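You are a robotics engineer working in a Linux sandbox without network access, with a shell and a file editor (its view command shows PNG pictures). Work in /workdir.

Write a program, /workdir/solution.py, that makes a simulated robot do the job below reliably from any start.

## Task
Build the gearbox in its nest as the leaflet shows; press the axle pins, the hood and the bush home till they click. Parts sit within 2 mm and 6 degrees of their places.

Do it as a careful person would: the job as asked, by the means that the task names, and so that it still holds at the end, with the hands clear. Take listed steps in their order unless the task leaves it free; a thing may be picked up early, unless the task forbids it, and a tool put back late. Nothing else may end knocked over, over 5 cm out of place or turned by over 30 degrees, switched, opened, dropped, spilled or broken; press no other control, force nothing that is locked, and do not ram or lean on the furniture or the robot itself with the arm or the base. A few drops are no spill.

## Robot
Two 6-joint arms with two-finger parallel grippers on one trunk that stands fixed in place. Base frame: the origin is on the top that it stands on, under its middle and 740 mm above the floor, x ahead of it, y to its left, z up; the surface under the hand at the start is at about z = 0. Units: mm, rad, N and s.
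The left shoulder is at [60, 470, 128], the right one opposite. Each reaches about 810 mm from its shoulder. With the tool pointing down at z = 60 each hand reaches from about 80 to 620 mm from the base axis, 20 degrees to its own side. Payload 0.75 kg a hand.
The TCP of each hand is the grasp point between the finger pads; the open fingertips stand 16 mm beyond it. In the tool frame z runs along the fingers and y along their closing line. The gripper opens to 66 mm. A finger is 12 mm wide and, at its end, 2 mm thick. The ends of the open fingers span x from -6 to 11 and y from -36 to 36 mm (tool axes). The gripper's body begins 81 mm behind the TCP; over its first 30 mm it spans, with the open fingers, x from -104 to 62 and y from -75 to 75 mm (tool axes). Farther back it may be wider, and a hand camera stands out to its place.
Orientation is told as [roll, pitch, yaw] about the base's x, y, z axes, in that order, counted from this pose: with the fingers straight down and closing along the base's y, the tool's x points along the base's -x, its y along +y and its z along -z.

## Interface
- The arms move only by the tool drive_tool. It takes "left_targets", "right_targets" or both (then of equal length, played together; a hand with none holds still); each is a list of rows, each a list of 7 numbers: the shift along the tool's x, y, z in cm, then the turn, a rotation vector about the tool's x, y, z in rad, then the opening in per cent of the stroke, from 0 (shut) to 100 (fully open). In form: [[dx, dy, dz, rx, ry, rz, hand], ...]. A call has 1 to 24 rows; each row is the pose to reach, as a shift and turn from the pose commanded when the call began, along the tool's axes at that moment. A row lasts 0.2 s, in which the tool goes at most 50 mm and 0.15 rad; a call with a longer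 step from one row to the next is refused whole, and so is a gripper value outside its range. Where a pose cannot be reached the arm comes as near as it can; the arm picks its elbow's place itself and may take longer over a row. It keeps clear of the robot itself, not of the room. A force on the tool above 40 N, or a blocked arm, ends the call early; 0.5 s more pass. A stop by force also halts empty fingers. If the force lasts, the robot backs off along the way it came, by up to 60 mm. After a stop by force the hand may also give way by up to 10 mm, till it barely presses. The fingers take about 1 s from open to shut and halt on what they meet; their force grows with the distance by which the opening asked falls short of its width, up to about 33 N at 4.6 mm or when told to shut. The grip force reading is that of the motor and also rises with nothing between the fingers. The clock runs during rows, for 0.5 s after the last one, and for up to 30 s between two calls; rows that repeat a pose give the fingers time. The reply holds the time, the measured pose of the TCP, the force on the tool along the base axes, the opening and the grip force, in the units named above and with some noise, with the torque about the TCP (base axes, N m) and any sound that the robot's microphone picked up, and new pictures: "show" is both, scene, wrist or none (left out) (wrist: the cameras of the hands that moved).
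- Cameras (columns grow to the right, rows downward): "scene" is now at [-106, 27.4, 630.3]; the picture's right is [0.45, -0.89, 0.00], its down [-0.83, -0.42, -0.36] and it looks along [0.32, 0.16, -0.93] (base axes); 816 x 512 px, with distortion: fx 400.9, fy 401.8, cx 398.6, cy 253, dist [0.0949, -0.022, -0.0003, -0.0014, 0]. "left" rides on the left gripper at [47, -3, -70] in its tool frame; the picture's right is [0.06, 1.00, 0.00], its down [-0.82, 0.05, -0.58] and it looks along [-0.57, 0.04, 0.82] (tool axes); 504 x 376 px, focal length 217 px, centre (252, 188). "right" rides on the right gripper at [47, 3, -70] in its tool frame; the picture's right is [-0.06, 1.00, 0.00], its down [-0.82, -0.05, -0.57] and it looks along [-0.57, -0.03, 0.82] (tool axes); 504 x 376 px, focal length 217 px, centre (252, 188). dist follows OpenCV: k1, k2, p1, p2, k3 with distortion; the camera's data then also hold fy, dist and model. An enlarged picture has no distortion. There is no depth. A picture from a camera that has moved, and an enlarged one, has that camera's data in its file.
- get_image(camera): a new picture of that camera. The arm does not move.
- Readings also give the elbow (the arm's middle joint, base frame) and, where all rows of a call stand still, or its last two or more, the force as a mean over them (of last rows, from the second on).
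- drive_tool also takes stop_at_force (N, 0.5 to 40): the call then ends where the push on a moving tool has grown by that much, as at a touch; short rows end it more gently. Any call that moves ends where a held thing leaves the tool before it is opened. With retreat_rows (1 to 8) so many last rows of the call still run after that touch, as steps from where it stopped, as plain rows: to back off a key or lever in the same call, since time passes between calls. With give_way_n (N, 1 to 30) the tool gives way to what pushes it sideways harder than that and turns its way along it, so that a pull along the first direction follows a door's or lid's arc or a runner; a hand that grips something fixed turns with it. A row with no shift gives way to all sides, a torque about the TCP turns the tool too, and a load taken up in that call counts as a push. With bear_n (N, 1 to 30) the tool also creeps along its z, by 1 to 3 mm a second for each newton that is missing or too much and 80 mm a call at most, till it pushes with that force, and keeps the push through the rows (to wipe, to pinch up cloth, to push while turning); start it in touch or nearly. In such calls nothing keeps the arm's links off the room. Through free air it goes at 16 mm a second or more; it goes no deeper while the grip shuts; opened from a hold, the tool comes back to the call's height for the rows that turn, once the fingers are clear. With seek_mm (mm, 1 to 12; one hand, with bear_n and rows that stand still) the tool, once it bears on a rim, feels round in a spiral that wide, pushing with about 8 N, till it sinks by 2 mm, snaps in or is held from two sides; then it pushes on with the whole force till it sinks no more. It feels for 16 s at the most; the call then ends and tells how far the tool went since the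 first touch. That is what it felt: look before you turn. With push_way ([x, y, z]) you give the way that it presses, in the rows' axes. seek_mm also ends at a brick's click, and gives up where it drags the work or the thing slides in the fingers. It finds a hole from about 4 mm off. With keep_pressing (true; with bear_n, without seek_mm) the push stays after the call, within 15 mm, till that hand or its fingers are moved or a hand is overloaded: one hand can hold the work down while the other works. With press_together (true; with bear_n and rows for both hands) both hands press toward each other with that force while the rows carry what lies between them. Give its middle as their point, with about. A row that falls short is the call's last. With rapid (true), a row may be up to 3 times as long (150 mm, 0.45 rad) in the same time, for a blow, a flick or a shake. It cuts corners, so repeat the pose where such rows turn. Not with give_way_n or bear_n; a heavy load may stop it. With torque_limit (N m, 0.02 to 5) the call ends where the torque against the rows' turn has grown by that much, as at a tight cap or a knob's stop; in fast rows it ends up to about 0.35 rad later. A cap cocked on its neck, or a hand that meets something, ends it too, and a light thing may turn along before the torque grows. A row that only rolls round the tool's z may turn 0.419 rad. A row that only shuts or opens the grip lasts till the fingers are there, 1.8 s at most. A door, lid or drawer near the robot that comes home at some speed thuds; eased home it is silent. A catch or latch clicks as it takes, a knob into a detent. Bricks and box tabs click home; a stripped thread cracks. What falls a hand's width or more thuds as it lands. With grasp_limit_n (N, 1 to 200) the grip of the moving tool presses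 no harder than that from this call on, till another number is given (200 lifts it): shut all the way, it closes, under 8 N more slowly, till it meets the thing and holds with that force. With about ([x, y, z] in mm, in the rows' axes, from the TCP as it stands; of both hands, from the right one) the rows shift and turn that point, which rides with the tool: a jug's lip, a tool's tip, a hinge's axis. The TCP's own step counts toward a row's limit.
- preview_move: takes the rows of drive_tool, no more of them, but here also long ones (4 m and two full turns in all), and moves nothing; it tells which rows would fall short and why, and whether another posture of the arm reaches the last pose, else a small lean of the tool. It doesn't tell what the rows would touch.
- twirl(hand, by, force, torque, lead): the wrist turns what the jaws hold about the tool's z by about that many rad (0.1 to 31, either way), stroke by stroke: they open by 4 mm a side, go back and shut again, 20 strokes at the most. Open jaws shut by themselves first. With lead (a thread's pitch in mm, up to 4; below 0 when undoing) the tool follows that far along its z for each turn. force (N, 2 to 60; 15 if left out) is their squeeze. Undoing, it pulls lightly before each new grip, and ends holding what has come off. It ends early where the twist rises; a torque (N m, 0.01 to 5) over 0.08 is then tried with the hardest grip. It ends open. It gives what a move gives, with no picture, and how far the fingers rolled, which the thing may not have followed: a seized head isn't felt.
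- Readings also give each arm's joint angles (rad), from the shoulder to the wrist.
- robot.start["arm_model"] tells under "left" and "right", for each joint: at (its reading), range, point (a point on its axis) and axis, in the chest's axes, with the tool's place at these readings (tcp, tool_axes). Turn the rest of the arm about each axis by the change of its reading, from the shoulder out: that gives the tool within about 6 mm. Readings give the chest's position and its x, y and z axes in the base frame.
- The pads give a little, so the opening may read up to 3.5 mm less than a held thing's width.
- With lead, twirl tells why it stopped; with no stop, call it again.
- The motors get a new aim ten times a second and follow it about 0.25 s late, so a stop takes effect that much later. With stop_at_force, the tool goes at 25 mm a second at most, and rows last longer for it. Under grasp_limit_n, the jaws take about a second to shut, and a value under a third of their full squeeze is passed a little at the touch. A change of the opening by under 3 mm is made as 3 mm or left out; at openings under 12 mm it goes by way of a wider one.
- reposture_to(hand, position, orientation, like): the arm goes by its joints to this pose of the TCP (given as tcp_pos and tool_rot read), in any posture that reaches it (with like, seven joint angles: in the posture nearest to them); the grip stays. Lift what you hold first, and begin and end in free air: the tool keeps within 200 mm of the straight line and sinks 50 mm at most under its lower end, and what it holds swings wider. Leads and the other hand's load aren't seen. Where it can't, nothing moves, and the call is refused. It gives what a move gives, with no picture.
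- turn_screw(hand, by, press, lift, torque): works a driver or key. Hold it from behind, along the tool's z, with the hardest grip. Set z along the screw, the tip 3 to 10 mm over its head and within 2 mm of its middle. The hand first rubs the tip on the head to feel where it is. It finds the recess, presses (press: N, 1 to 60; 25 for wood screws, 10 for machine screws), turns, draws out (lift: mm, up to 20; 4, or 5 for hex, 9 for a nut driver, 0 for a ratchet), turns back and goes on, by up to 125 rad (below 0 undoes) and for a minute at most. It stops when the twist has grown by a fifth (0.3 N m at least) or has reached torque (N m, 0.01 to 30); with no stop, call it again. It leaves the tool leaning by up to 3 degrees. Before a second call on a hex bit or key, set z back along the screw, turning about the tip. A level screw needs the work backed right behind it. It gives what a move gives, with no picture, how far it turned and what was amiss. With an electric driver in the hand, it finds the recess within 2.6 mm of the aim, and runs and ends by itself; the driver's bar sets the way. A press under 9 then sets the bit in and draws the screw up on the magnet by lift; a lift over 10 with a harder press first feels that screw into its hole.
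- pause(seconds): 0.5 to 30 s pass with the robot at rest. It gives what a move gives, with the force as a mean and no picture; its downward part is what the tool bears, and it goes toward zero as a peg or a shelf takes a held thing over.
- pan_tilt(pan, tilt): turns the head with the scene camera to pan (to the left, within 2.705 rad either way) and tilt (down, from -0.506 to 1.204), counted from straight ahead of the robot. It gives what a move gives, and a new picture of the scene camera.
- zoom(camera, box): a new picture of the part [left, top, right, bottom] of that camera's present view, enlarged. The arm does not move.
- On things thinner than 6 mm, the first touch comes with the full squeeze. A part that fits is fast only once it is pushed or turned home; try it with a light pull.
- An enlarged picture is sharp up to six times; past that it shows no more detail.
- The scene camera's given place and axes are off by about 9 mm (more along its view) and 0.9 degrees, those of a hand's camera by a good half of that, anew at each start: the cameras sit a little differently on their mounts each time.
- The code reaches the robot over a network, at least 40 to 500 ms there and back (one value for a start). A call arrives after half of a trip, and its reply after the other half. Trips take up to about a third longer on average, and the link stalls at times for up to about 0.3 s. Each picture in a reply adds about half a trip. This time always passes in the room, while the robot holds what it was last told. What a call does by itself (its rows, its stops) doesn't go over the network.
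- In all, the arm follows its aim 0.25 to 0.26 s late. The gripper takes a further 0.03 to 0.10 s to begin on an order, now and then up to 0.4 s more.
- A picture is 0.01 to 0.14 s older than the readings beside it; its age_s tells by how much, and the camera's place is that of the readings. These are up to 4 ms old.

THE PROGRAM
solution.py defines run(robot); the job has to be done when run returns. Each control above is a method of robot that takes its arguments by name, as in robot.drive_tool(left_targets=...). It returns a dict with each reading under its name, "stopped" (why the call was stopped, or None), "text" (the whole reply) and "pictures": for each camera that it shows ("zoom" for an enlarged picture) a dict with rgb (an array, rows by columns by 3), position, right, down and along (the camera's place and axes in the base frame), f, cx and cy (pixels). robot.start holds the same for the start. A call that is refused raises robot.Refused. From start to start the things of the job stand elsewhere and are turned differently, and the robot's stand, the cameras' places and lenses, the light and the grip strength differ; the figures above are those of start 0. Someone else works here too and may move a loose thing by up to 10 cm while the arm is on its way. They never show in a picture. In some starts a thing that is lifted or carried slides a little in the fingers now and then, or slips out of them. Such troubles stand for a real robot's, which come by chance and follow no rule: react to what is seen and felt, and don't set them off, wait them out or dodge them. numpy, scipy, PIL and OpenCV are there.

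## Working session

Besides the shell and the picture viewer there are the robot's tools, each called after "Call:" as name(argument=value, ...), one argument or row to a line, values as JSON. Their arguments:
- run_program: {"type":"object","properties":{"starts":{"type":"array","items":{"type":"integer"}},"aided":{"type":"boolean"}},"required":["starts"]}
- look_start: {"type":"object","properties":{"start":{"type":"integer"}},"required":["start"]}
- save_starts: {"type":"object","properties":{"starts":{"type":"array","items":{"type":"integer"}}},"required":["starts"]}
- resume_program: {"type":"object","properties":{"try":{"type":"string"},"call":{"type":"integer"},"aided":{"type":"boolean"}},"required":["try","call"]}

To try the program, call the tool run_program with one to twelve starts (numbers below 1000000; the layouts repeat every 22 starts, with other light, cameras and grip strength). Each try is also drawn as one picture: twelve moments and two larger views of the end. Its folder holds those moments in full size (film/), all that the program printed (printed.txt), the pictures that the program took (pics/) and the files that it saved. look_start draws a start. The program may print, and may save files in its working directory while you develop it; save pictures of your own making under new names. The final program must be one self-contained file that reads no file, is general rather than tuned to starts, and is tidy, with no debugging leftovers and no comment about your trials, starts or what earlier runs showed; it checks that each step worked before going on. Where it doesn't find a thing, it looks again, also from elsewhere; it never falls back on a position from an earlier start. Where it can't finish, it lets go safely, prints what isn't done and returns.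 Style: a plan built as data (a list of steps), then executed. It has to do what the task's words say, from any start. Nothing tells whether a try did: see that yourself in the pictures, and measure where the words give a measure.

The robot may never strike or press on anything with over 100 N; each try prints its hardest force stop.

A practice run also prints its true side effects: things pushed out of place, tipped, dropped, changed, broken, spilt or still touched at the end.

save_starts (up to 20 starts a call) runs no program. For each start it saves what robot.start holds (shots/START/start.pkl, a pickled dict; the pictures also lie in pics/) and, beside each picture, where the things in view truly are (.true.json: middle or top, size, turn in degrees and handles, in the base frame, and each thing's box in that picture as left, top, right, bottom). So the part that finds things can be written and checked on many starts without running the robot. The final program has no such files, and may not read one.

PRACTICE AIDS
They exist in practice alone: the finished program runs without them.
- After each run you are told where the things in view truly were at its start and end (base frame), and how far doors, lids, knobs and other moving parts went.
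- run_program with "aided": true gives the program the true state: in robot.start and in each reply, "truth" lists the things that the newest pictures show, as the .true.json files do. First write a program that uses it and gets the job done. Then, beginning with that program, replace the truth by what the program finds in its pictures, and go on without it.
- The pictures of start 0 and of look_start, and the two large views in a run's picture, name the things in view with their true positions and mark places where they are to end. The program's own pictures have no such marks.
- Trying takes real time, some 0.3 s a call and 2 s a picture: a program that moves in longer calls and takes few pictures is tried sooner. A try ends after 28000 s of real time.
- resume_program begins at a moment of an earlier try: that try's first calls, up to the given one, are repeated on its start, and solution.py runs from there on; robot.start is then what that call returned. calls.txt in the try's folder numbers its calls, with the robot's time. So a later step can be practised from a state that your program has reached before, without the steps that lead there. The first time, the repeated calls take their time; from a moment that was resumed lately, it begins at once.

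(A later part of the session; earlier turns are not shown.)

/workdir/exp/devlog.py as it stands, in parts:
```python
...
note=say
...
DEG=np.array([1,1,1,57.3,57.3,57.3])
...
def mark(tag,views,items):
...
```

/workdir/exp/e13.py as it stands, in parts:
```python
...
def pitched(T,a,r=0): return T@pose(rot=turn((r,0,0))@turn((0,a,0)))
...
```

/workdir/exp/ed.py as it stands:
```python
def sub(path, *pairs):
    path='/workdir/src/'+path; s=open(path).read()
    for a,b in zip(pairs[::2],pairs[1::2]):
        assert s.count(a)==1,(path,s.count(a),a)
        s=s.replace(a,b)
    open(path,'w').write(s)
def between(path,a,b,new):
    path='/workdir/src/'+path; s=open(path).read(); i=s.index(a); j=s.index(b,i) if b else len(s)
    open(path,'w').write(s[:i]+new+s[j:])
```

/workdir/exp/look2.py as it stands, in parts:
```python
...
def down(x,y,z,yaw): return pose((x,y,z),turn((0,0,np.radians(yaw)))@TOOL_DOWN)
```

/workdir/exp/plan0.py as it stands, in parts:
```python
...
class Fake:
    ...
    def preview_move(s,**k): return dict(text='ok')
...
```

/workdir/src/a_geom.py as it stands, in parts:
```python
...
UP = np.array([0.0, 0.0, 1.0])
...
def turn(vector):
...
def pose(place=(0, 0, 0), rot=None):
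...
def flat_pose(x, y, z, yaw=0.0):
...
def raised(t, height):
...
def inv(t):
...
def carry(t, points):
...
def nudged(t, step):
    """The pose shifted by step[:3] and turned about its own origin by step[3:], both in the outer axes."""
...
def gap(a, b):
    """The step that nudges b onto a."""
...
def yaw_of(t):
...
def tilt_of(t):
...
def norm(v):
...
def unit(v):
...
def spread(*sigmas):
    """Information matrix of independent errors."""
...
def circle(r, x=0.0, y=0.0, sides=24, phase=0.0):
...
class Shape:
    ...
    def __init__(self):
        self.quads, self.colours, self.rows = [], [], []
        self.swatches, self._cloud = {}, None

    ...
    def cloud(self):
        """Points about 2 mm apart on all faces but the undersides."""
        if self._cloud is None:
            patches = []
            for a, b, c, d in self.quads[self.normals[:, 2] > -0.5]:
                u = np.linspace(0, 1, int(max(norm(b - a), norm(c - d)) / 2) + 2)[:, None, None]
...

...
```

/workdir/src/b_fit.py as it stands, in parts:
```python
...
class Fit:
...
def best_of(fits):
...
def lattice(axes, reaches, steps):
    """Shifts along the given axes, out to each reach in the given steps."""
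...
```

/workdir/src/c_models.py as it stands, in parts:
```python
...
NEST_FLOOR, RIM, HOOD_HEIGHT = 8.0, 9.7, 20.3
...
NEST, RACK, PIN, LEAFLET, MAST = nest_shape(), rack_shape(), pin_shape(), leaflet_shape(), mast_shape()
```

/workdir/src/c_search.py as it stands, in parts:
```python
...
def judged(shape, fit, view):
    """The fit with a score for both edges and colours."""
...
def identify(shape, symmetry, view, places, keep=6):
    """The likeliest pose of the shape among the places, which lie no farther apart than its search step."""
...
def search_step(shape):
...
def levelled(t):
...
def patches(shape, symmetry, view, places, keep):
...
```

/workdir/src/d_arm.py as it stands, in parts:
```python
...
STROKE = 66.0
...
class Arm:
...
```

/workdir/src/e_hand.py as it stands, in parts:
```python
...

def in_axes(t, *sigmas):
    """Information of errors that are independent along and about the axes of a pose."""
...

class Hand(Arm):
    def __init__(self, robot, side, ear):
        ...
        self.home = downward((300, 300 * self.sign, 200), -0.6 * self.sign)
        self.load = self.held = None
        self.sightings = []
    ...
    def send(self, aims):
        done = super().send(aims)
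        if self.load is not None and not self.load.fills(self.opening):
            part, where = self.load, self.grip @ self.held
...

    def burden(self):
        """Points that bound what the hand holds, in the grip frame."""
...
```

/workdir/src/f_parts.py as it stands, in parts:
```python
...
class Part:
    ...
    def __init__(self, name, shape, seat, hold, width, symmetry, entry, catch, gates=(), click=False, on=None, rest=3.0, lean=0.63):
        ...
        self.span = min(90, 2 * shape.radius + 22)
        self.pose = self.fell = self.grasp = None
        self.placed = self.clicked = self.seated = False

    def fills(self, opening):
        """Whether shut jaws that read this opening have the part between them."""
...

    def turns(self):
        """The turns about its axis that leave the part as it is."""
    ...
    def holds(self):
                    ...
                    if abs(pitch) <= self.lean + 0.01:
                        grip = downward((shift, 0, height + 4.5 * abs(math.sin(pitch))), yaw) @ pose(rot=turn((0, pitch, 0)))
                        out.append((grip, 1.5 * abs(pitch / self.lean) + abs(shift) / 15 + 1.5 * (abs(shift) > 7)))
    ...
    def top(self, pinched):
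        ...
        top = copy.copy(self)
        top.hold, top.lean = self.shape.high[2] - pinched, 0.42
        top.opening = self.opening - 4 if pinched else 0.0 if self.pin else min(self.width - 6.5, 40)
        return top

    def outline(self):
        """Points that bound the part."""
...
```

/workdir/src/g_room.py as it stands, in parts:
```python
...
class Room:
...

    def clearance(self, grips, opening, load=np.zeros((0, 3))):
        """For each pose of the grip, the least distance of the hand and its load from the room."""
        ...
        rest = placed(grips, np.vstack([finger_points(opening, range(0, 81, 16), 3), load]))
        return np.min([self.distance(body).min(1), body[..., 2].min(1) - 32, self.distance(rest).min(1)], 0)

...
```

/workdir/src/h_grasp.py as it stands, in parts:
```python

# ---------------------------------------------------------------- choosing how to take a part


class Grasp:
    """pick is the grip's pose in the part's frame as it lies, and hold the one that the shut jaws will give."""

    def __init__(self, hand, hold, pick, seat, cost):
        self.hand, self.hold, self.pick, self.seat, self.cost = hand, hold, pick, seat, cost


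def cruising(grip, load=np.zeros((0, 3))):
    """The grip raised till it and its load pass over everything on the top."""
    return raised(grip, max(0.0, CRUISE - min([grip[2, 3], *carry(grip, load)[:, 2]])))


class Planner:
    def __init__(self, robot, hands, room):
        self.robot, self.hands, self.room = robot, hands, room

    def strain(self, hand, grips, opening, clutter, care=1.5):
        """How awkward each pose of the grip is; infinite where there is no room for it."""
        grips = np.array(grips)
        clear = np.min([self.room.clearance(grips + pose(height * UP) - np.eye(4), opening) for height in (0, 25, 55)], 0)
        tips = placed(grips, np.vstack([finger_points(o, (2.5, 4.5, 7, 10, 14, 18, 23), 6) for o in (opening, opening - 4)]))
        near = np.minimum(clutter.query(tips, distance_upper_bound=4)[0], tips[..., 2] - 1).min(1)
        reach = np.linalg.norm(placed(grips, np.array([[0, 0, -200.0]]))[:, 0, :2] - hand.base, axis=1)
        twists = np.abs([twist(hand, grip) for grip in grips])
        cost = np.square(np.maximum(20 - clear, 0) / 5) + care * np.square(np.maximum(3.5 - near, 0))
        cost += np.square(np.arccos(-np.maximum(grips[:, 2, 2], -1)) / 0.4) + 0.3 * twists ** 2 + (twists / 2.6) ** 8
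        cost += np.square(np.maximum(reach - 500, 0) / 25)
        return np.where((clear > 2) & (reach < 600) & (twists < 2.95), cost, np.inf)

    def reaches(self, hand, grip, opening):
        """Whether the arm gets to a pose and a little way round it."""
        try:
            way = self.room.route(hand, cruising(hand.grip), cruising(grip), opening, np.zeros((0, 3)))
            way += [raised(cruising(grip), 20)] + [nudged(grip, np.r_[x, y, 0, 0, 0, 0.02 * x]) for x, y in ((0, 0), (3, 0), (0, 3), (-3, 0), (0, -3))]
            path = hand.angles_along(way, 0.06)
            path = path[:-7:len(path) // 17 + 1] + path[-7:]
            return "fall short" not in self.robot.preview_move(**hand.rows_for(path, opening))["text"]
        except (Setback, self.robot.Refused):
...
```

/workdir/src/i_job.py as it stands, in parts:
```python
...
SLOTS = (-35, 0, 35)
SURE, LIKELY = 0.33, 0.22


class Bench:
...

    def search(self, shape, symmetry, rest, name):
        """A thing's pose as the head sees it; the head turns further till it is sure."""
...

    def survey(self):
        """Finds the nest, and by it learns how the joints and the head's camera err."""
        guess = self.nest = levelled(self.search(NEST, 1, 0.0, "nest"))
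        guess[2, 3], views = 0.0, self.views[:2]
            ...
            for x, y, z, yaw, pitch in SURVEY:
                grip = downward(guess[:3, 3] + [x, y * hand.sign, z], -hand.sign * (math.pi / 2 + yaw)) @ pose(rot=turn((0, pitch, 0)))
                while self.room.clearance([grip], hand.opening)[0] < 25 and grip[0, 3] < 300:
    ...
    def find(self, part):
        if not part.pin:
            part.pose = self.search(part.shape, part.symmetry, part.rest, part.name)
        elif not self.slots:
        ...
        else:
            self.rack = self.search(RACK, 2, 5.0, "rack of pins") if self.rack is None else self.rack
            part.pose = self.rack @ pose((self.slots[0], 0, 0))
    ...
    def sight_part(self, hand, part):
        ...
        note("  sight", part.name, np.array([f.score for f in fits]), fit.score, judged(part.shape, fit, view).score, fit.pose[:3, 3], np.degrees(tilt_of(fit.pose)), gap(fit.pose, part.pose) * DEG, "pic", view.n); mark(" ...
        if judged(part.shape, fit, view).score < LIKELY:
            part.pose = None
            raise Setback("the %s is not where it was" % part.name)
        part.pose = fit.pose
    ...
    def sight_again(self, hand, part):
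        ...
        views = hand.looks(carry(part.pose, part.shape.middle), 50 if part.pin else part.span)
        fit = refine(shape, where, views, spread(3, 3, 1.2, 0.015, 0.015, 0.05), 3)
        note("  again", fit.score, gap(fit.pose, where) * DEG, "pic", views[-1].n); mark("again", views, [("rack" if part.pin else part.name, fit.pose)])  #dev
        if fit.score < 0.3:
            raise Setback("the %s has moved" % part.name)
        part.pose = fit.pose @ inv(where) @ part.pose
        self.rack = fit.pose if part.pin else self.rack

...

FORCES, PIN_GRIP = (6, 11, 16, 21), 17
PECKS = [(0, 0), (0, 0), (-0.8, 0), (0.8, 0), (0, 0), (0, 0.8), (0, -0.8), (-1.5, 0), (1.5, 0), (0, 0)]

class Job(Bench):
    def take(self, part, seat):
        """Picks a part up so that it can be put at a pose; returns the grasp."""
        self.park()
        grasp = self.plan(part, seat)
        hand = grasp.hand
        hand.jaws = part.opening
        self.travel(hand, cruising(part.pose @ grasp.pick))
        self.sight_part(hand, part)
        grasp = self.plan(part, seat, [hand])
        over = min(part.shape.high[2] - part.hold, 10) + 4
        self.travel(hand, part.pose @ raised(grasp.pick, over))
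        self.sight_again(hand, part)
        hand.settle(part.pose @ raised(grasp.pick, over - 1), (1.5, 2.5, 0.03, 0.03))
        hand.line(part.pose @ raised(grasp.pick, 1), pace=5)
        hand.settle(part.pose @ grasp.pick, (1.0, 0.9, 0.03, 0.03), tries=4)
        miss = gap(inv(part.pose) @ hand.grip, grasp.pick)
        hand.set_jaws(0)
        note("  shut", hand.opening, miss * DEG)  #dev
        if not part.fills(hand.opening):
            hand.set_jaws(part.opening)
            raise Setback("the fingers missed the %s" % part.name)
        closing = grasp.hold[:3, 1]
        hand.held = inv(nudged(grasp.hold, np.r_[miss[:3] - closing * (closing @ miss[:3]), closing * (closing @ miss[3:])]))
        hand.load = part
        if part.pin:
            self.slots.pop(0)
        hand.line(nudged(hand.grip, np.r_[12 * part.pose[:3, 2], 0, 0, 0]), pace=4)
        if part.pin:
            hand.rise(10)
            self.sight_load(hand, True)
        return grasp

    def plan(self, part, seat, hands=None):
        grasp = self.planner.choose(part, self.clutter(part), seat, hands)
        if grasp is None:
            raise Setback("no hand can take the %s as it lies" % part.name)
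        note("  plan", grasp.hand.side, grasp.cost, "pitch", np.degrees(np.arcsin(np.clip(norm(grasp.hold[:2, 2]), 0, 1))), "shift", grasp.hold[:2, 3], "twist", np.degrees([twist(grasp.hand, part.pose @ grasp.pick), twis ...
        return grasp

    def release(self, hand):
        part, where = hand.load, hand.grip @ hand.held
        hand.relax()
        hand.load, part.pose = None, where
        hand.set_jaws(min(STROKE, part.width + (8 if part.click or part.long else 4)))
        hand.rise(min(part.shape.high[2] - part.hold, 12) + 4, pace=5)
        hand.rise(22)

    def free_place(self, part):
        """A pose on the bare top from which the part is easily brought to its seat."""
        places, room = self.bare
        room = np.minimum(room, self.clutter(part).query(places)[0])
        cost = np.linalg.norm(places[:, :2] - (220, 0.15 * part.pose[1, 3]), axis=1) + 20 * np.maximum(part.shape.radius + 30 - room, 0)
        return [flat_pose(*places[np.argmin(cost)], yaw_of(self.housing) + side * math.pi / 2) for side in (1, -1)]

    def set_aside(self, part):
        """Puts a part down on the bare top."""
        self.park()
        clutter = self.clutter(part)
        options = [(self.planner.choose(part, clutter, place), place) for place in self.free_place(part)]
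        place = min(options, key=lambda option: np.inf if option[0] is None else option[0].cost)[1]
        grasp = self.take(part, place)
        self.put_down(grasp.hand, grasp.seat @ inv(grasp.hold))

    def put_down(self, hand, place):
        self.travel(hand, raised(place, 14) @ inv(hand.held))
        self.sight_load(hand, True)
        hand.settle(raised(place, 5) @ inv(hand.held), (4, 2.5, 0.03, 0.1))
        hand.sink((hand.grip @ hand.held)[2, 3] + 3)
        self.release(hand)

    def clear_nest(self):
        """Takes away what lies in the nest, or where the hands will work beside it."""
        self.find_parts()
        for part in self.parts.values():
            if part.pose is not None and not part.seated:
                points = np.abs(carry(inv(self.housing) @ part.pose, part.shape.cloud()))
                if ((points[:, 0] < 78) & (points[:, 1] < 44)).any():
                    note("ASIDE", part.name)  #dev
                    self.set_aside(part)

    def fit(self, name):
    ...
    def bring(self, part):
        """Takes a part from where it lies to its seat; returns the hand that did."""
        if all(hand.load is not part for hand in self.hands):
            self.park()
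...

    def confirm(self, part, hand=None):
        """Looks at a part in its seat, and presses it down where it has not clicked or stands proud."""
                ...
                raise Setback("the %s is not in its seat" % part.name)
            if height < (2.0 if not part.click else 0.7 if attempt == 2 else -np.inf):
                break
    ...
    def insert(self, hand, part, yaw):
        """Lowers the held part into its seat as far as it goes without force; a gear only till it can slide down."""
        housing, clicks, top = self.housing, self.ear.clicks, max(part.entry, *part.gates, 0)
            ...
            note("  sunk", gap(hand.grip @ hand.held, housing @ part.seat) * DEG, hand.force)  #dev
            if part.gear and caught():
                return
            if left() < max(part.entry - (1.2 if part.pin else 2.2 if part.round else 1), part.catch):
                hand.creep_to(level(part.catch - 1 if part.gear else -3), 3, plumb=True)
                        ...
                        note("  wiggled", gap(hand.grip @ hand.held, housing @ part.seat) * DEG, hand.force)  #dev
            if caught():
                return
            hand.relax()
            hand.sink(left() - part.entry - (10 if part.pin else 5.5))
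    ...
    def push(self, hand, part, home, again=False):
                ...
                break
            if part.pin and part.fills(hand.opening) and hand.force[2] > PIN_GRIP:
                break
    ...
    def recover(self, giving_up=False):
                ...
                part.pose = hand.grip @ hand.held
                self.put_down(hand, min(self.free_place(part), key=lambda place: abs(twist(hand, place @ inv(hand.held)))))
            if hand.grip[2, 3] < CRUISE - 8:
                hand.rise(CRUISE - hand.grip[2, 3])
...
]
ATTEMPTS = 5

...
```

```bash
cd /workdir && cp -r src /tmp/src_before_upend && cat > /tmp/p.py <<'E'
from ed import *
sub('a_geom.py','on all faces but the undersides','on all faces','self.quads[self.normals[:, 2] > -0.5]','self.quads')
# hand
sub('e_hand.py','self.load = self.held = None','self.load = self.held = self.grasp = None',
'not self.load.fills(self.opening)','not self.fills(self.grasp.width)',
'''    def burden(self):''','''    def fills(self, width):
        """Whether the shut jaws have something of this width between them."""
        return max(width - 4.5, 1.2) < self.opening < width + 1.5

    def burden(self):''',
'''def in_axes(''','''def pitched(grip, pitch):
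    return grip @ pose(rot=turn((0, pitch, 0)))


def in_axes(''')
# parts
between('f_parts.py','    def fills(','    def turns(','')
sub('f_parts.py','self.pose = self.fell = self.grasp = None','self.pose = self.fell = None\n        self.felt = np.inf',
'grip = downward((shift, 0, height + 4.5 * abs(math.sin(pitch))), yaw) @ pose(rot=turn((0, pitch, 0)))','grip = pitched(downward((shift, 0, height + 4.5 * abs(math.sin(pitch))), yaw), pitch)',
'''        top.hold, top.lean = self.shape.high[2] - pinched, 0.42
        top.opening = self.opening - 4 if pinched else 0.0 if self.pin else min(self.width - 6.5, 40)
''','''        top.hold, top.lean = self.shape.high[2] - pinched, 0.42
        top.opening = self.opening - 4 if pinched else 0.0 if self.pin else min(self.width - 6.5, 40)
        if self.name == "housing":
            top.hold, top.opening = RIM + 1.8, self.width - 8
''')
sub('g_room.py','''    def clearance(self, grips, opening, load=np.zeros((0, 3))):''','''    def clearance(self, grips, opening, load=np.zeros((0, 3)), floor=32.0):''','body[..., 2].min(1) - 32','body[..., 2].min(1) - floor')
open('/workdir/src/h_grasp.py','w').write('''

# ---------------------------------------------------------------- choosing how to take a part

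LEANS = np.arange(-5, 6) * 0.19
BULK = np.vstack([
    box_points((-33, 28), (-75, 75), (-115, -97), (5, 13, 2)),
    box_points((30, 59), (-12, 12), (-112, -95), (4, 3, 2)),
    box_points((-106, -60), (-24, 24), (-160, -125), (5, 5, 3)),
])


class Grasp:
    """How a hand takes a part, and the pose of the grip, seat, that puts it where it is to go.

    In the part's frame, pick is the grip's pose round the part as it lies, hold the one that the shut jaws
    will give, and way leads from there into the open.
    """

    def __init__(self, hand, hold, pick, way, width, opening, seat, cost):
        self.hand, self.hold, self.pick, self.way = hand, hold, pick, way
        self.width, self.opening, self.seat, self.cost = width, opening, seat, cost


def cruising(grip, load=np.zeros((0, 3))):
    """The grip raised till it and its load pass over everything on the top."""
    return raised(grip, max(0.0, CRUISE - min([grip[2, 3], *carry(grip, load)[:, 2]])))


def crowding(grips, opening, clutter):
    """A cost for fingertips that come near to the top or to other things."""
    tips = placed(grips, np.vstack([finger_points(o, (2.5, 4.5, 7, 10, 14, 18, 23), 6) for o in (opening, opening - 4)]))
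    near = np.minimum(clutter.query(tips, distance_upper_bound=4)[0], tips[..., 2] - 1).min(1)
    return np.square(np.maximum(3.5 - near, 0))


def stooping(grips, opening, clutter):
    """The same for the rest of a hand that leans far over."""
    points = placed(grips, np.vstack([finger_points(opening, range(30, 91, 6), 6), BULK]))
    near = np.minimum(clutter.query(points, distance_upper_bound=12)[0], points[..., 2] - 2).min(1)
    return np.where(near > 5, np.square(np.maximum(12 - near, 0) / 3), np.inf)


def jaw_span(points, slack):
    """Where the two pads, made larger by slack, meet points given in the grip frame."""
    x, y, depth = points.T
    between = (depth < slack) & (x < 5 - 0.19 * depth + slack) & (x > 0.343 * depth - 5 - slack)
    y, toe = y[between], 0.1 * np.minimum(depth[between], 0)
    return np.array([(y - toe).min(initial=99), (y + toe).max(initial=-99)])


def pinches(part, clutter):
    """Grips round a part however it lies, as (pose, width, cost): the best for each way that the fingers may point."""
    centre = carry(part.pose, part.shape.middle)
    cloud, out = carry(part.pose, part.shape.cloud()) - centre, []
    axes = np.c_[circle(1), np.zeros(24)] if part.round else np.vstack([np.eye(3), -np.eye(3)])
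    for closing in axes @ part.pose[:3, :3].T:
        side = unit(np.cross(UP, closing))
        for lean in LEANS if abs(closing[2]) < (0.14 if part.round else 0.45) else []:
            rot, found = np.c_[side, closing, np.cross(side, closing)] @ turn((0, lean, 0)), []
            points = cloud @ rot
            for tip in lattice(np.eye(3)[[0, 2]], (9, 9), (3, 1.5)):
                least, most = (jaw_span(points - tip, slack) for slack in (-1.5, 1.5))
                width = most[1] - most[0]
                if np.abs(most - least).sum() < 1.2 and 3 < width < STROKE - 7:
                    grip = pose(centre + rot @ (tip + [0, most.mean(), 0]), rot)
                    found.append((grip, width, norm(tip) / 5 + 3 * crowding([grip], width + 9, clutter)[0]))
            out += sorted(found, key=lambda pinch: pinch[2])[:1]
    return out


class Planner:
    def __init__(self, robot, hands, room):
        self.robot, self.hands, self.room = robot, hands, room

    def strain(self, hand, grips, opening, floor=32.0):
        """How awkward each pose of the grip is for the arm; infinite where there is no room for it."""
        grips = np.array(grips)
        clear = np.min([self.room.clearance(grips + pose(height * UP) - np.eye(4), opening, floor=floor) for height in (0, 25, 55)], 0)
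        reach = np.linalg.norm(placed(grips, np.array([[0, 0, -200.0]]))[:, 0, :2] - hand.base, axis=1)
        twists = np.abs([twist(hand, grip) for grip in grips])
        cost = np.square(np.maximum(20 - clear, 0) / 5) + np.square(np.maximum(reach - 500, 0) / 25)
        cost += np.square(np.arccos(-np.maximum(grips[:, 2, 2], -1)) / 0.4) + 0.3 * twists ** 2 + (twists / 2.6) ** 8
        return np.where((clear > 2) & (reach < 600) & (twists < 2.95), cost, np.inf)

    def reaches(self, hand, grip, opening):
        """Whether the arm gets to a pose and a little way round it."""
        try:
            way = self.room.route(hand, cruising(hand.grip), cruising(grip), opening, np.zeros((0, 3)))
            way += [raised(cruising(grip), 20)] + [nudged(grip, np.r_[x, y, 0, 0, 0, 0.02 * x]) for x, y in ((0, 0), (3, 0), (0, 3), (-3, 0), (0, -3))]
            path = hand.angles_along(way, 0.06)
            path = path[:-7:len(path) // 17 + 1] + path[-7:]
            return "fall short" not in self.robot.preview_move(**hand.rows_for(path, opening))["text"]
        except (Setback, self.robot.Refused):
            return False

    def easiest(self, options, where, most=30):
        """The grasp of least cost that the arm reaches, on a thing in this pose."""
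        verdicts = {}
        for grasp in sorted((option for option in options if np.isfinite(option.cost)), key=lambda option: option.cost)[:most]:
            for grip in [where @ grasp.pick] + [grasp.seat] * (grasp.seat is not None):
                key = (grasp.hand.side, grip.round(2).tobytes())
                if key not in verdicts:
                    verdicts[key] = self.reaches(grasp.hand, grip, grasp.opening)
                if not verdicts[key]:
                    break
            else:
                return grasp
        return None

    def choose(self, part, clutter, seat=None, hands=None):
        """The easiest grasp of a part among the clutter; with a seat, one that also serves to put it there."""
        options, turns = [], part.turns()
        way = (min(part.shape.high[2] - part.hold, 10) + 4) * UP
        rolls = (0,) if part.round or part.long else (0, -0.17, 0.17, -0.3, 0.3)
        for hold, cost in part.holds():
            picks = [(t @ hold, t @ hold @ pose(rot=turn((roll, 0, 0)))) for t in turns for roll in rolls]
            takes = [part.pose @ pick for _, pick in picks]
            puts = [None] if seat is None else [seat @ t @ hold for t in turns]
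            near_take = 1.5 * crowding(takes, part.opening, clutter) + np.tile(np.square(np.array(rolls) / 0.13), len(turns))
            near_put = 0 if seat is None else (1.5 if part.round else 0.2) * crowding(puts, part.width + 5, clutter)
            for hand in hands or self.hands:
                taking = near_take + self.strain(hand, takes, part.opening)
                putting = np.zeros(1) if seat is None else near_put + self.strain(hand, puts, part.width + 5)
                options += [Grasp(hand, *picks[i], way, part.width, part.opening, puts[j], cost + taking[i] + putting[j])
                            for i in np.argsort(taking)[:3] for j in np.argsort(putting)[:3]]
        return self.easiest(options, part.pose)

    def upending(self, part, clutter, place):
        """The grasp that sets a fallen part down at a place as near to upright as a hand can turn it."""
        turnings = []
        for grip, width, cost in pinches(part, clutter):
            hold, cost = inv(part.pose) @ grip, cost + stooping([grip], width + 9, clutter)[0]
            for lean in LEANS if np.isfinite(cost) else []:
                put = pitched(downward((0, 0, 0), 0), lean)
                where = put @ inv(hold)
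                rest = -carry(where, part.shape.cloud())[:, 2].min()
                put = raised(put, max(rest, 2 + 5 * abs(math.sin(lean))))
                worth = 25 * max(tilt_of(where) - 0.3, 0) + (carry(where, part.shape.middle)[2] + rest) / 5 + put[2, 3] - rest
                turnings.append((hold, width, put, cost + worth + stooping([put], width + 9, cKDTree([place + 500]))[0]))
        options = []
        for hold, width, put, cost in sorted(turnings, key=lambda turning: turning[3])[:80]:
            puts = [flat_pose(*place, yaw) @ put for yaw in np.arange(12) * math.pi / 6]
            near = stooping(puts, width + 9, clutter)
            for hand in self.hands:
                putting = near + self.strain(hand, puts, width + 9, -20) + self.strain(hand, [part.pose @ hold], width + 9, -20)
                way = -min(part.shape.radius + 6, 26) * hold[:3, 2]
                options += [Grasp(hand, hold, hold, way, width, width + 9, puts[j], cost + putting[j]) for j in np.argsort(putting)[:2]]
        return self.easiest(options, part.pose, 150)

    def vantage(self, place):
        """A hand, and a pose of its grip from which its camera overlooks a place."""
        options = []
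        for hand in self.hands:
            for back in (10, 50, 90):
                grips = [downward((*place[:2], CRUISE + 10), yaw) @ pose((back, 0, 0)) for yaw in np.arange(12) * math.pi / 6]
                options += [Grasp(hand, grip, grip, UP, 0, STROKE, None, cost + back / 20) for grip, cost in zip(grips, self.strain(hand, grips, STROKE))]
        return self.easiest(options, np.eye(4))
''')
# bench
between('i_job.py','    def search(self','    def survey(','''    def search(self, shape, symmetry, rest):
        """The best fit of an upright thing as the head sees it; the head turns further till it is sure."""
        self.park()
        places, fits = table_places(search_step(shape), rest), []
        for pans in PANS:
            self.views += [self.head.overview(pan) for pan in pans if pan not in [view.pan for view in self.views]]
            fits += [identify(shape, symmetry, view, places) for view in self.views if view.pan in pans]
            note("  search", round(shape.radius), np.array([f.score for f in fits]), best_of(fits).pose[:3, 3], np.degrees(yaw_of(best_of(fits).pose)), np.degrees(tilt_of(best_of(fits).pose)))  #dev
            if best_of(fits).score > SURE:
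                break
        return best_of(fits)

    def inspect(self, part, place):
        """The best fit of a part that may lie any way up near a place, as a hand sees it."""
        self.park()
        vantage = self.planner.vantage(place)
        if vantage is None:
            return Fit(np.eye(4))
        hand, shape = vantage.hand, part.shape
        hand.jaws = STROKE
        self.travel(hand, vantage.pick)
        view, fits = hand.look(), []
        places = np.r_[place[:2], 12] + lattice(np.eye(3)[:2], (70, 70), (shape.radius / 4,) * 2)
        for patch in patches(shape, part.symmetry, view, places, 3):
            if best_of(fits).score < 0.42:
                views = [view, hand.look(patch, 2 * shape.radius + 24)]
                fits.append(spot_fallen(shape, part.symmetry, patch, views))
                note("  inspect", part.name, patch, fits[-1].score, carry(fits[-1].pose, shape.middle), "tilt", np.degrees(tilt_of(fits[-1].pose)), "pic", views[-1].n); mark("inspect", views, [(part.name, fits[-1].pose)])  #dev
        return best_of(fits)

    def track_down(self, part):
        """A part's best fit: near where it fell, or upright on the top, or any way up wherever its colours show."""
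        fell, part.fell = part.fell, None
        fit = Fit(np.eye(4)) if fell is None else self.inspect(part, fell)
        if fit.score < SURE:
            upright = self.search(part.shape, part.symmetry, part.rest)
            if upright.score > SURE:
                return upright
            places = [upright.pose[:3, 3]] * (upright.score > LIKELY)
            for view in self.views[:2]:
                places += patches(part.shape, part.symmetry, view, table_places(part.shape.radius / 4, 10), 3)
            for k, place in enumerate(places):
                if fit.score < SURE and all(norm(place[:2] - other[:2]) > 40 for other in places[:k]):
                    fit = best_of([fit, self.inspect(part, place)])
        return fit

''')
sub('i_job.py','levelled(self.search(NEST, 1, 0.0, "nest"))','levelled(believed(self.search(NEST, 1, 0.0), "nest"))',
'part.pose = self.search(part.shape, part.symmetry, part.rest, part.name)','part.pose = believed(self.track_down(part), part.name)',
'self.rack = self.search(RACK, 2, 5.0, "rack of pins") if','self.rack = believed(self.search(RACK, 2, 5.0), "rack of pins") if',
'''SURE, LIKELY = 0.33, 0.22
''','''SURE, LIKELY = 0.33, 0.26


def believed(fit, name):
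    if fit.score < LIKELY:
        raise Setback("the %s is nowhere to be seen" % name)
    return fit.pose
''',
'''grip = downward(guess[:3, 3] + [x, y * hand.sign, z], -hand.sign * (math.pi / 2 + yaw)) @ pose(rot=turn((0, pitch, 0)))''','''grip = pitched(downward(guess[:3, 3] + [x, y * hand.sign, z], -hand.sign * (math.pi / 2 + yaw)), pitch)''',
'''        if judged(part.shape, fit, view).score < LIKELY:
            part.pose = None
''','''        if judged(part.shape, fit, view).score < LIKELY:
            part.pose, part.fell = None, part.pose[:3, 3]
''','''        if fit.score < 0.3:
            raise Setback("the %s has moved" % part.name)
''','''        if fit.score < 0.3:
            part.pose, part.fell = None, part.pose[:3, 3]
            raise Setback("the %s has moved" % part.name)
''',
'spread(3, 3, 1.2, 0.015, 0.015, 0.05), 3)','spread(3, 3, *((1.2, 0.015, 0.015) if tilt_of(where) < 0.1 else (3, 0.05, 0.05)), 0.05), 3)')
between('i_job.py','    def take(self','    def plan(self','''    def take(self, part, seat):
        """Picks a part up so that it can be put at a pose; returns the hand that holds it."""
        self.park()
        grasp = self.plan(part, seat)
        grasp.hand.jaws = grasp.opening
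        self.travel(grasp.hand, cruising(part.pose @ grasp.pick))
        self.sight_part(grasp.hand, part)
        return self.grab(part, self.plan(part, seat, [grasp.hand]))

    def grab(self, part, grasp):
        def pick(share):
            return part.pose @ pose(share * grasp.way) @ grasp.pick

        hand = grasp.hand
        hand.jaws = grasp.opening
        self.travel(hand, pick(1))
        self.sight_again(hand, part)
        hand.settle(pick(0.92), (1.5, 2.5, 0.03, 0.03))
        hand.line(pick(0.08), pace=5)
        hand.settle(pick(0), (1.0, 0.9, 0.03, 0.03), tries=4)
        miss = gap(inv(part.pose) @ hand.grip, grasp.pick)
        hand.set_jaws(0)
        note("  shut", hand.opening, grasp.width, miss * DEG)  #dev
        if not hand.fills(grasp.width):
            hand.set_jaws(grasp.opening)
            hand.line(pick(1), pace=5)
            part.pose, part.fell = None, part.pose[:3, 3]
            raise Setback("the fingers missed the %s" % part.name)
        closing = grasp.hold[:3, 1]
        hand.held = inv(nudged(grasp.hold, np.r_[miss[:3] - closing * (closing @ miss[:3]), closing * (closing @ miss[3:])]))
        hand.load, hand.grasp = part, grasp
        if part.pin:
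            self.slots.pop(0)
        hand.line(nudged(hand.grip, np.r_[12 * (part.pose[:3, 2] if tilt_of(part.pose) < 0.3 else UP), 0, 0, 0]), pace=4)
        if part.pin:
            hand.rise(10)
            self.sight_load(hand, True)
        return hand

''')
between('i_job.py','    def release(self','    def clear_nest(','''    def release(self, hand):
        part, where = hand.load, hand.grip @ hand.held
        hand.relax()
        hand.load, part.pose = None, where
        hand.set_jaws(min(STROKE, hand.grasp.width + (8 if part.click or part.long else 4)))
        if unit(hand.grasp.way)[2] < 0.99:
            hand.line(hand.grip @ pose(-20 * UP), pace=5)
        hand.rise(min(part.shape.high[2] - part.hold, 12) + 4, pace=5)
        hand.rise(22)

    def free_place(self, part):
        """A place on the bare top from which the part is easily brought to its seat."""
        places, room = self.bare
        room = np.minimum(room, self.clutter(part).query(places)[0])
        cost = np.linalg.norm(places[:, :2] - (220, 0.15 * part.pose[1, 3]), axis=1) + 20 * np.maximum(part.shape.radius + 30 - room, 0)
        return places[np.argmin(cost)]

    def free_poses(self, part):
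        return [flat_pose(*self.free_place(part), yaw_of(self.housing) + side * math.pi / 2) for side in (1, -1)]

    def set_aside(self, part):
        """Puts a part down on the bare top."""
        self.park()
        clutter = self.clutter(part)
        options = [(self.planner.choose(part, clutter, place), place) for place in self.free_poses(part)]
        hand = self.take(part, min(options, key=lambda option: np.inf if option[0] is None else option[0].cost)[1])
        self.put_down(hand, hand.grasp.seat @ inv(hand.grasp.hold))

    def put_down(self, hand, place):
        self.travel(hand, raised(place, 14) @ inv(hand.held))
        if unit(hand.grasp.way)[2] > 0.99:
            self.sight_load(hand, True)
        hand.settle(raised(place, 5) @ inv(hand.held), (4, 2.5, 0.03, 0.1))
        hand.sink(gap(hand.grip @ hand.held, place)[2] + 3)
        self.release(hand)

    def stand_up(self, part):
        """Finds a part, and turns it over on the bare top for as long as it has fallen too far to be taken as usual."""
        for _ in range(4):
            if part.pose is None:
                self.find(part)
            self.park()
            tilt, clutter = tilt_of(part.pose), self.clutter(part)
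            if tilt < 0.2 or tilt < STEEP and self.planner.choose(part, clutter, self.free_poses(part)[0]) is not None:
                return
            grasp = self.planner.upending(part, clutter, self.free_place(part))
            if grasp is None:
                part.pose, part.fell = None, part.pose[:3, 3]
                raise Setback("no hand can take the %s as it lies" % part.name)
            note("UPEND", part.name, grasp.hand.side, grasp.cost, "width", grasp.width, "leans", np.degrees(np.arcsin([(part.pose @ grasp.pick)[2, 0], grasp.seat[2, 0]])), "tilts", np.degrees([tilt, tilt_of(grasp.seat @ inv(grasp.hold))]), grasp.hold[:3, 3])  #dev
            self.put_down(self.grab(part, grasp), grasp.seat @ inv(grasp.hold))
            part.pose, part.fell = None, grasp.seat[:3, 3]
        raise Setback("the %s does not stand up" % part.name)

''')
sub('i_job.py','''            if part.pose is not None and not part.seated:
                points = np.abs(carry(inv(self.housing) @ part.pose, part.shape.cloud()))
                if ((points[:, 0] < 78) & (points[:, 1] < 44)).any():
                    note("ASIDE", part.name)  #dev
                    self.set_aside(part)
''','''            for move in (self.stand_up, self.set_aside):
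                if part.pose is not None and not part.seated:
                    points = np.abs(carry(inv(self.housing) @ part.pose, part.shape.cloud()))
                    if ((points[:, 0] < 78) & (points[:, 1] < 44)).any():
                        note("ASIDE", part.name)  #dev
                        move(part)
''','''FORCES, PIN_GRIP = (6, 11, 16, 21), 17
''','''FORCES, PIN_GRIP, STEEP = (6, 11, 16, 21), 17, 0.75
''')
between('i_job.py','        if all(hand.load is not part','    def confirm(','''        hand = next((hand for hand in self.hands if hand.load is part), None)
        if hand is None:
            self.stand_up(part)
            clutter, seat = self.clutter(part), self.housing @ part.seat
            direct, free = (self.planner.choose(part, clutter, goal) for goal in (seat, None))
            if free is not None and not part.pin and (direct is None or direct.cost > free.cost + 15):
                note("ASIDE", part.name, direct and direct.cost, free.cost)  #dev
                self.set_aside(part)
            hand = self.take(part, seat)
        clicks = self.ear.clicks
        part.felt = self.insert(hand, part, facing(hand.grasp.seat))
        part.clicked = part.click and self.ear.clicks > clicks
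        if part.click:
            self.push(hand, part, self.housing @ part.seat @ inv(hand.held))
        self.release(hand)
        part.placed, part.clicked = True, part.click and self.ear.clicks > clicks
        return hand

''')
sub('i_job.py','if height < (2.0 if not part.click else 0.7 if attempt == 2 else -np.inf):','if height < 0.7 and attempt == 2 if part.click else min(height, (height + part.felt) / 2) < 2.0:',
'''            if part.gear and caught():
                return
''','''            if part.gear and caught():
                return left()
''','''            if caught():
                return
''','''            if caught():
                return left()
''','"""Lowers the held part into its seat as far as it goes without force; a gear only till it can slide down."""','"""Lowers the held part as far as it goes without force, a gear till it can slide; returns its height over the seat."""',
'part.pin and part.fills(hand.opening) and','part.pin and hand.fills(part.width) and',
'''                self.put_down(hand, min(self.free_place(part), key=lambda place: abs(twist(hand, place @ inv(hand.held)))))
''','''                place = min(self.free_poses(part), key=lambda place: abs(twist(hand, place @ inv(hand.held))))
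                if unit(hand.grasp.way)[2] < 0.99:
                    place = downward(place[:3, 3], bearing(hand, place[:3, 3])) @ hand.held
                    place = raised(place, -carry(place, part.shape.cloud())[:, 2].min())
                self.put_down(hand, place)
                part.pose, part.fell = None, place[:3, 3]
''','ATTEMPTS = 5','ATTEMPTS = 7')
E
./r /tmp/p.py && ./build exp/devlog.py && cat exp/plan0.py | head -50
```

```text
from det0 import *
NESTS={0:(80,-30),7:(80,-30),14:(80,-30),21:(80,-30),2:(80,70),6:(80,70),5:(130,-30)}
LEAF={0:(-90,-105),1:(-78,-55),2:(-70,-15),3:(-74,-155),4:(-74,-115),5:(-70,-95),6:(-78,-55),7:(-122,-205),8:(-82,-160),9:(-66,-165),10:(-82,-70)}
class Fake:
    Refused=KeyError
    def __init__(s,st): s.start=st
    def preview_move(s,**k): return dict(text='ok')
def desc(g,part):
    if g is None: return 'NONE'
    h=g.hand; G=part.pose@g.pick; p=np.degrees(np.arcsin(np.clip(g.hold[2,0],-1,1)))
    return f"{h.side[0]} c{g.cost:.1f} p{p:.0f} s{g.hold[0,3]:.0f} r{np.degrees(norm(gap(g.pick,g.hold)[3:])):.0f} tw{np.degrees(twist(h,G)):.0f}"+(f"/{np.degrees(twist(h,g.seat)):.0f}" if g.seat is not None else '')
if __name__=='__main__':
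  robot=Fake(pickle.load(open('shots/0/start.pkl','rb'))); hands=[Hand(robot,'right'),Hand(robot,'left')]
  for h in hands: h.q=h.angles_along([downward((300,h.sign*300,200),-h.sign*.6)])[0]; h.aim=h.q
  for s in map(int,sys.argv[1:]):
    d=glob.glob(f'runs/021_start{44+s}/truth.json')
    TP=truth_poses(json.load(open(d[0])).values() if d else json.load(open(f'shots/{s}/pics/000_scene.true.json'))['things'])
    room=Room(); room.leaflet=flat_pose(*LEAF.get(s,(-70,-100)),0); pl=Planner(robot,hands,room); parts=make_parts()
    nest=flat_pose(*NESTS.get(s,(130,20)),0,np.pi/2); H=raised(nest,8); out=[]; t0=time.time()
    for n,p in parts.items(): p.pose=TP['rack'][0]@pose((35*int(n[-1])-70,0,0)) if p.pin else TP[n][0] if n in TP else None
    for n in ['housing','pin 1','pin 2','pin 3','motor','driver board','white gear','yellow gear','red gear','output gear','hood','bush']:
        p=parts[n]
        if p.pose is not None:
            tree=cKDTree(np.vstack([carry(nest,NEST.cloud()),carry(TP['rack'][0],RACK.cloud())]+[carry(o.pose,o.shape.cloud()) for o in parts.values() if o is not p and o.pose is not None and (o.seated or norm(gap(o.pose,H)[:2])>80)]))
            g=pl.choose(p,tree,H@p.seat); t=desc(g,p)
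            if g is None or g.cost>12: t+=' ALT '+desc(pl.choose(p,tree),p)
            if g is None or g.cost>5: out.append(n[:6]+' '+t)
        p.pose=H@p.seat; p.seated=True
    print(s,round(time.time()-t0),' | '.join(out),flush=True)
```

```bash
cd /workdir && wc -l src/* solution.py && cat build && cat src/h_grasp.py
```

```text
   295 src/a_geom.py
   170 src/b_fit.py
   138 src/c_models.py
   205 src/c_search.py
   293 src/d_arm.py
   103 src/e_hand.py
    65 src/e_head.py
    72 src/f_parts.py
   103 src/g_room.py
   158 src/h_grasp.py
   627 src/i_job.py
  2272 solution.py
  4501 total
#!/bin/bash
cd /workdir; cat src/*.py "$@" > solution.py; python3 -m py_compile solution.py


# ---------------------------------------------------------------- choosing how to take a part

LEANS = np.arange(-5, 6) * 0.19
BULK = np.vstack([
    box_points((-33, 28), (-75, 75), (-115, -97), (5, 13, 2)),
    box_points((30, 59), (-12, 12), (-112, -95), (4, 3, 2)),
    box_points((-106, -60), (-24, 24), (-160, -125), (5, 5, 3)),
])


class Grasp:
    """How a hand takes a part, and the pose of the grip, seat, that puts it where it is to go.

    In the part's frame, pick is the grip's pose round the part as it lies, hold the one that the shut jaws
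    will give, and way leads from there into the open.
    """

    def __init__(self, hand, hold, pick, way, width, opening, seat, cost):
        self.hand, self.hold, self.pick, self.way = hand, hold, pick, way
        self.width, self.opening, self.seat, self.cost = width, opening, seat, cost


def cruising(grip, load=np.zeros((0, 3))):
    """The grip raised till it and its load pass over everything on the top."""
    return raised(grip, max(0.0, CRUISE - min([grip[2, 3], *carry(grip, load)[:, 2]])))


def crowding(grips, opening, clutter):
    """A cost for fingertips that come near to the top or to other things."""
    tips = placed(grips, np.vstack([finger_points(o, (2.5, 4.5, 7, 10, 14, 18, 23), 6) for o in (opening, opening - 4)]))
    near = np.minimum(clutter.query(tips, distance_upper_bound=4)[0], tips[..., 2] - 1).min(1)
    return np.square(np.maximum(3.5 - near, 0))


def stooping(grips, opening, clutter):
    """The same for the rest of a hand that leans far over."""
    points = placed(grips, np.vstack([finger_points(opening, range(30, 91, 6), 6), BULK]))
    near = np.minimum(clutter.query(points, distance_upper_bound=12)[0], points[..., 2] - 2).min(1)
    return np.where(near > 5, np.square(np.maximum(12 - near, 0) / 3), np.inf)


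def jaw_span(points, slack):
    """Where the two pads, made larger by slack, meet points given in the grip frame."""
    x, y, depth = points.T
    between = (depth < slack) & (x < 5 - 0.19 * depth + slack) & (x > 0.343 * depth - 5 - slack)
    y, toe = y[between], 0.1 * np.minimum(depth[between], 0)
    return np.array([(y - toe).min(initial=99), (y + toe).max(initial=-99)])


def pinches(part, clutter):
    """Grips round a part however it lies, as (pose, width, cost): the best for each way that the fingers may point."""
    centre = carry(part.pose, part.shape.middle)
    cloud, out = carry(part.pose, part.shape.cloud()) - centre, []
    axes = np.c_[circle(1), np.zeros(24)] if part.round else np.vstack([np.eye(3), -np.eye(3)])
    for closing in axes @ part.pose[:3, :3].T:
        side = unit(np.cross(UP, closing))
        for lean in LEANS if abs(closing[2]) < (0.14 if part.round else 0.45) else []:
            rot, found = np.c_[side, closing, np.cross(side, closing)] @ turn((0, lean, 0)), []
            points = cloud @ rot
            for tip in lattice(np.eye(3)[[0, 2]], (9, 9), (3, 1.5)):
                least, most = (jaw_span(points - tip, slack) for slack in (-1.5, 1.5))
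                width = most[1] - most[0]
                if np.abs(most - least).sum() < 1.2 and 3 < width < STROKE - 7:
                    grip = pose(centre + rot @ (tip + [0, most.mean(), 0]), rot)
                    found.append((grip, width, norm(tip) / 5 + 3 * crowding([grip], width + 9, clutter)[0]))
            out += sorted(found, key=lambda pinch: pinch[2])[:1]
    return out


class Planner:
    def __init__(self, robot, hands, room):
        self.robot, self.hands, self.room = robot, hands, room

    def strain(self, hand, grips, opening, floor=32.0):
        """How awkward each pose of the grip is for the arm; infinite where there is no room for it."""
        grips = np.array(grips)
        clear = np.min([self.room.clearance(grips + pose(height * UP) - np.eye(4), opening, floor=floor) for height in (0, 25, 55)], 0)
        reach = np.linalg.norm(placed(grips, np.array([[0, 0, -200.0]]))[:, 0, :2] - hand.base, axis=1)
        twists = np.abs([twist(hand, grip) for grip in grips])
        cost = np.square(np.maximum(20 - clear, 0) / 5) + np.square(np.maximum(reach - 500, 0) / 25)
        cost += np.square(np.arccos(-np.maximum(grips[:, 2, 2], -1)) / 0.4) + 0.3 * twists ** 2 + (twists / 2.6) ** 8
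        return np.where((clear > 2) & (reach < 600) & (twists < 2.95), cost, np.inf)

    def reaches(self, hand, grip, opening):
        """Whether the arm gets to a pose and a little way round it."""
        try:
            way = self.room.route(hand, cruising(hand.grip), cruising(grip), opening, np.zeros((0, 3)))
            way += [raised(cruising(grip), 20)] + [nudged(grip, np.r_[x, y, 0, 0, 0, 0.02 * x]) for x, y in ((0, 0), (3, 0), (0, 3), (-3, 0), (0, -3))]
            path = hand.angles_along(way, 0.06)
            path = path[:-7:len(path) // 17 + 1] + path[-7:]
            return "fall short" not in self.robot.preview_move(**hand.rows_for(path, opening))["text"]
        except (Setback, self.robot.Refused):
            return False

    def easiest(self, options, where, most=30):
        """The grasp of least cost that the arm reaches, on a thing in this pose."""
        verdicts = {}
        for grasp in sorted((option for option in options if np.isfinite(option.cost)), key=lambda option: option.cost)[:most]:
            for grip in [where @ grasp.pick] + [grasp.seat] * (grasp.seat is not None):
                key = (grasp.hand.side, grip.round(2).tobytes())
                if key not in verdicts:
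                    verdicts[key] = self.reaches(grasp.hand, grip, grasp.opening)
                if not verdicts[key]:
                    break
            else:
                return grasp
        return None

    def choose(self, part, clutter, seat=None, hands=None):
        """The easiest grasp of a part among the clutter; with a seat, one that also serves to put it there."""
        options, turns = [], part.turns()
        way = (min(part.shape.high[2] - part.hold, 10) + 4) * UP
        rolls = (0,) if part.round or part.long else (0, -0.17, 0.17, -0.3, 0.3)
        for hold, cost in part.holds():
            picks = [(t @ hold, t @ hold @ pose(rot=turn((roll, 0, 0)))) for t in turns for roll in rolls]
            takes = [part.pose @ pick for _, pick in picks]
            puts = [None] if seat is None else [seat @ t @ hold for t in turns]
            near_take = 1.5 * crowding(takes, part.opening, clutter) + np.tile(np.square(np.array(rolls) / 0.13), len(turns))
            near_put = 0 if seat is None else (1.5 if part.round else 0.2) * crowding(puts, part.width + 5, clutter)
            for hand in hands or self.hands:
                taking = near_take + self.strain(hand, takes, part.opening)
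                putting = np.zeros(1) if seat is None else near_put + self.strain(hand, puts, part.width + 5)
                options += [Grasp(hand, *picks[i], way, part.width, part.opening, puts[j], cost + taking[i] + putting[j])
                            for i in np.argsort(taking)[:3] for j in np.argsort(putting)[:3]]
        return self.easiest(options, part.pose)

    def upending(self, part, clutter, place):
        """The grasp that sets a fallen part down at a place as near to upright as a hand can turn it."""
        turnings = []
        for grip, width, cost in pinches(part, clutter):
            hold, cost = inv(part.pose) @ grip, cost + stooping([grip], width + 9, clutter)[0]
            for lean in LEANS if np.isfinite(cost) else []:
                put = pitched(downward((0, 0, 0), 0), lean)
                where = put @ inv(hold)
                rest = -carry(where, part.shape.cloud())[:, 2].min()
                put = raised(put, max(rest, 2 + 5 * abs(math.sin(lean))))
                worth = 25 * max(tilt_of(where) - 0.3, 0) + (carry(where, part.shape.middle)[2] + rest) / 5 + put[2, 3] - rest
                turnings.append((hold, width, put, cost + worth + stooping([put], width + 9, cKDTree([place + 500]))[0]))
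        options = []
        for hold, width, put, cost in sorted(turnings, key=lambda turning: turning[3])[:80]:
            puts = [flat_pose(*place, yaw) @ put for yaw in np.arange(12) * math.pi / 6]
            near = stooping(puts, width + 9, clutter)
            for hand in self.hands:
                putting = near + self.strain(hand, puts, width + 9, -20) + self.strain(hand, [part.pose @ hold], width + 9, -20)
                way = -min(part.shape.radius + 6, 26) * hold[:3, 2]
                options += [Grasp(hand, hold, hold, way, width, width + 9, puts[j], cost + putting[j]) for j in np.argsort(putting)[:2]]
        return self.easiest(options, part.pose, 150)

    def vantage(self, place):
        """A hand, and a pose of its grip from which its camera overlooks a place."""
        options = []
        for hand in self.hands:
            for back in (10, 50, 90):
                grips = [downward((*place[:2], CRUISE + 10), yaw) @ pose((back, 0, 0)) for yaw in np.arange(12) * math.pi / 6]
                options += [Grasp(hand, grip, grip, UP, 0, STROKE, None, cost + back / 20) for grip, cost in zip(grips, self.strain(hand, grips, STROKE))]
        return self.easiest(options, np.eye(4))
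```

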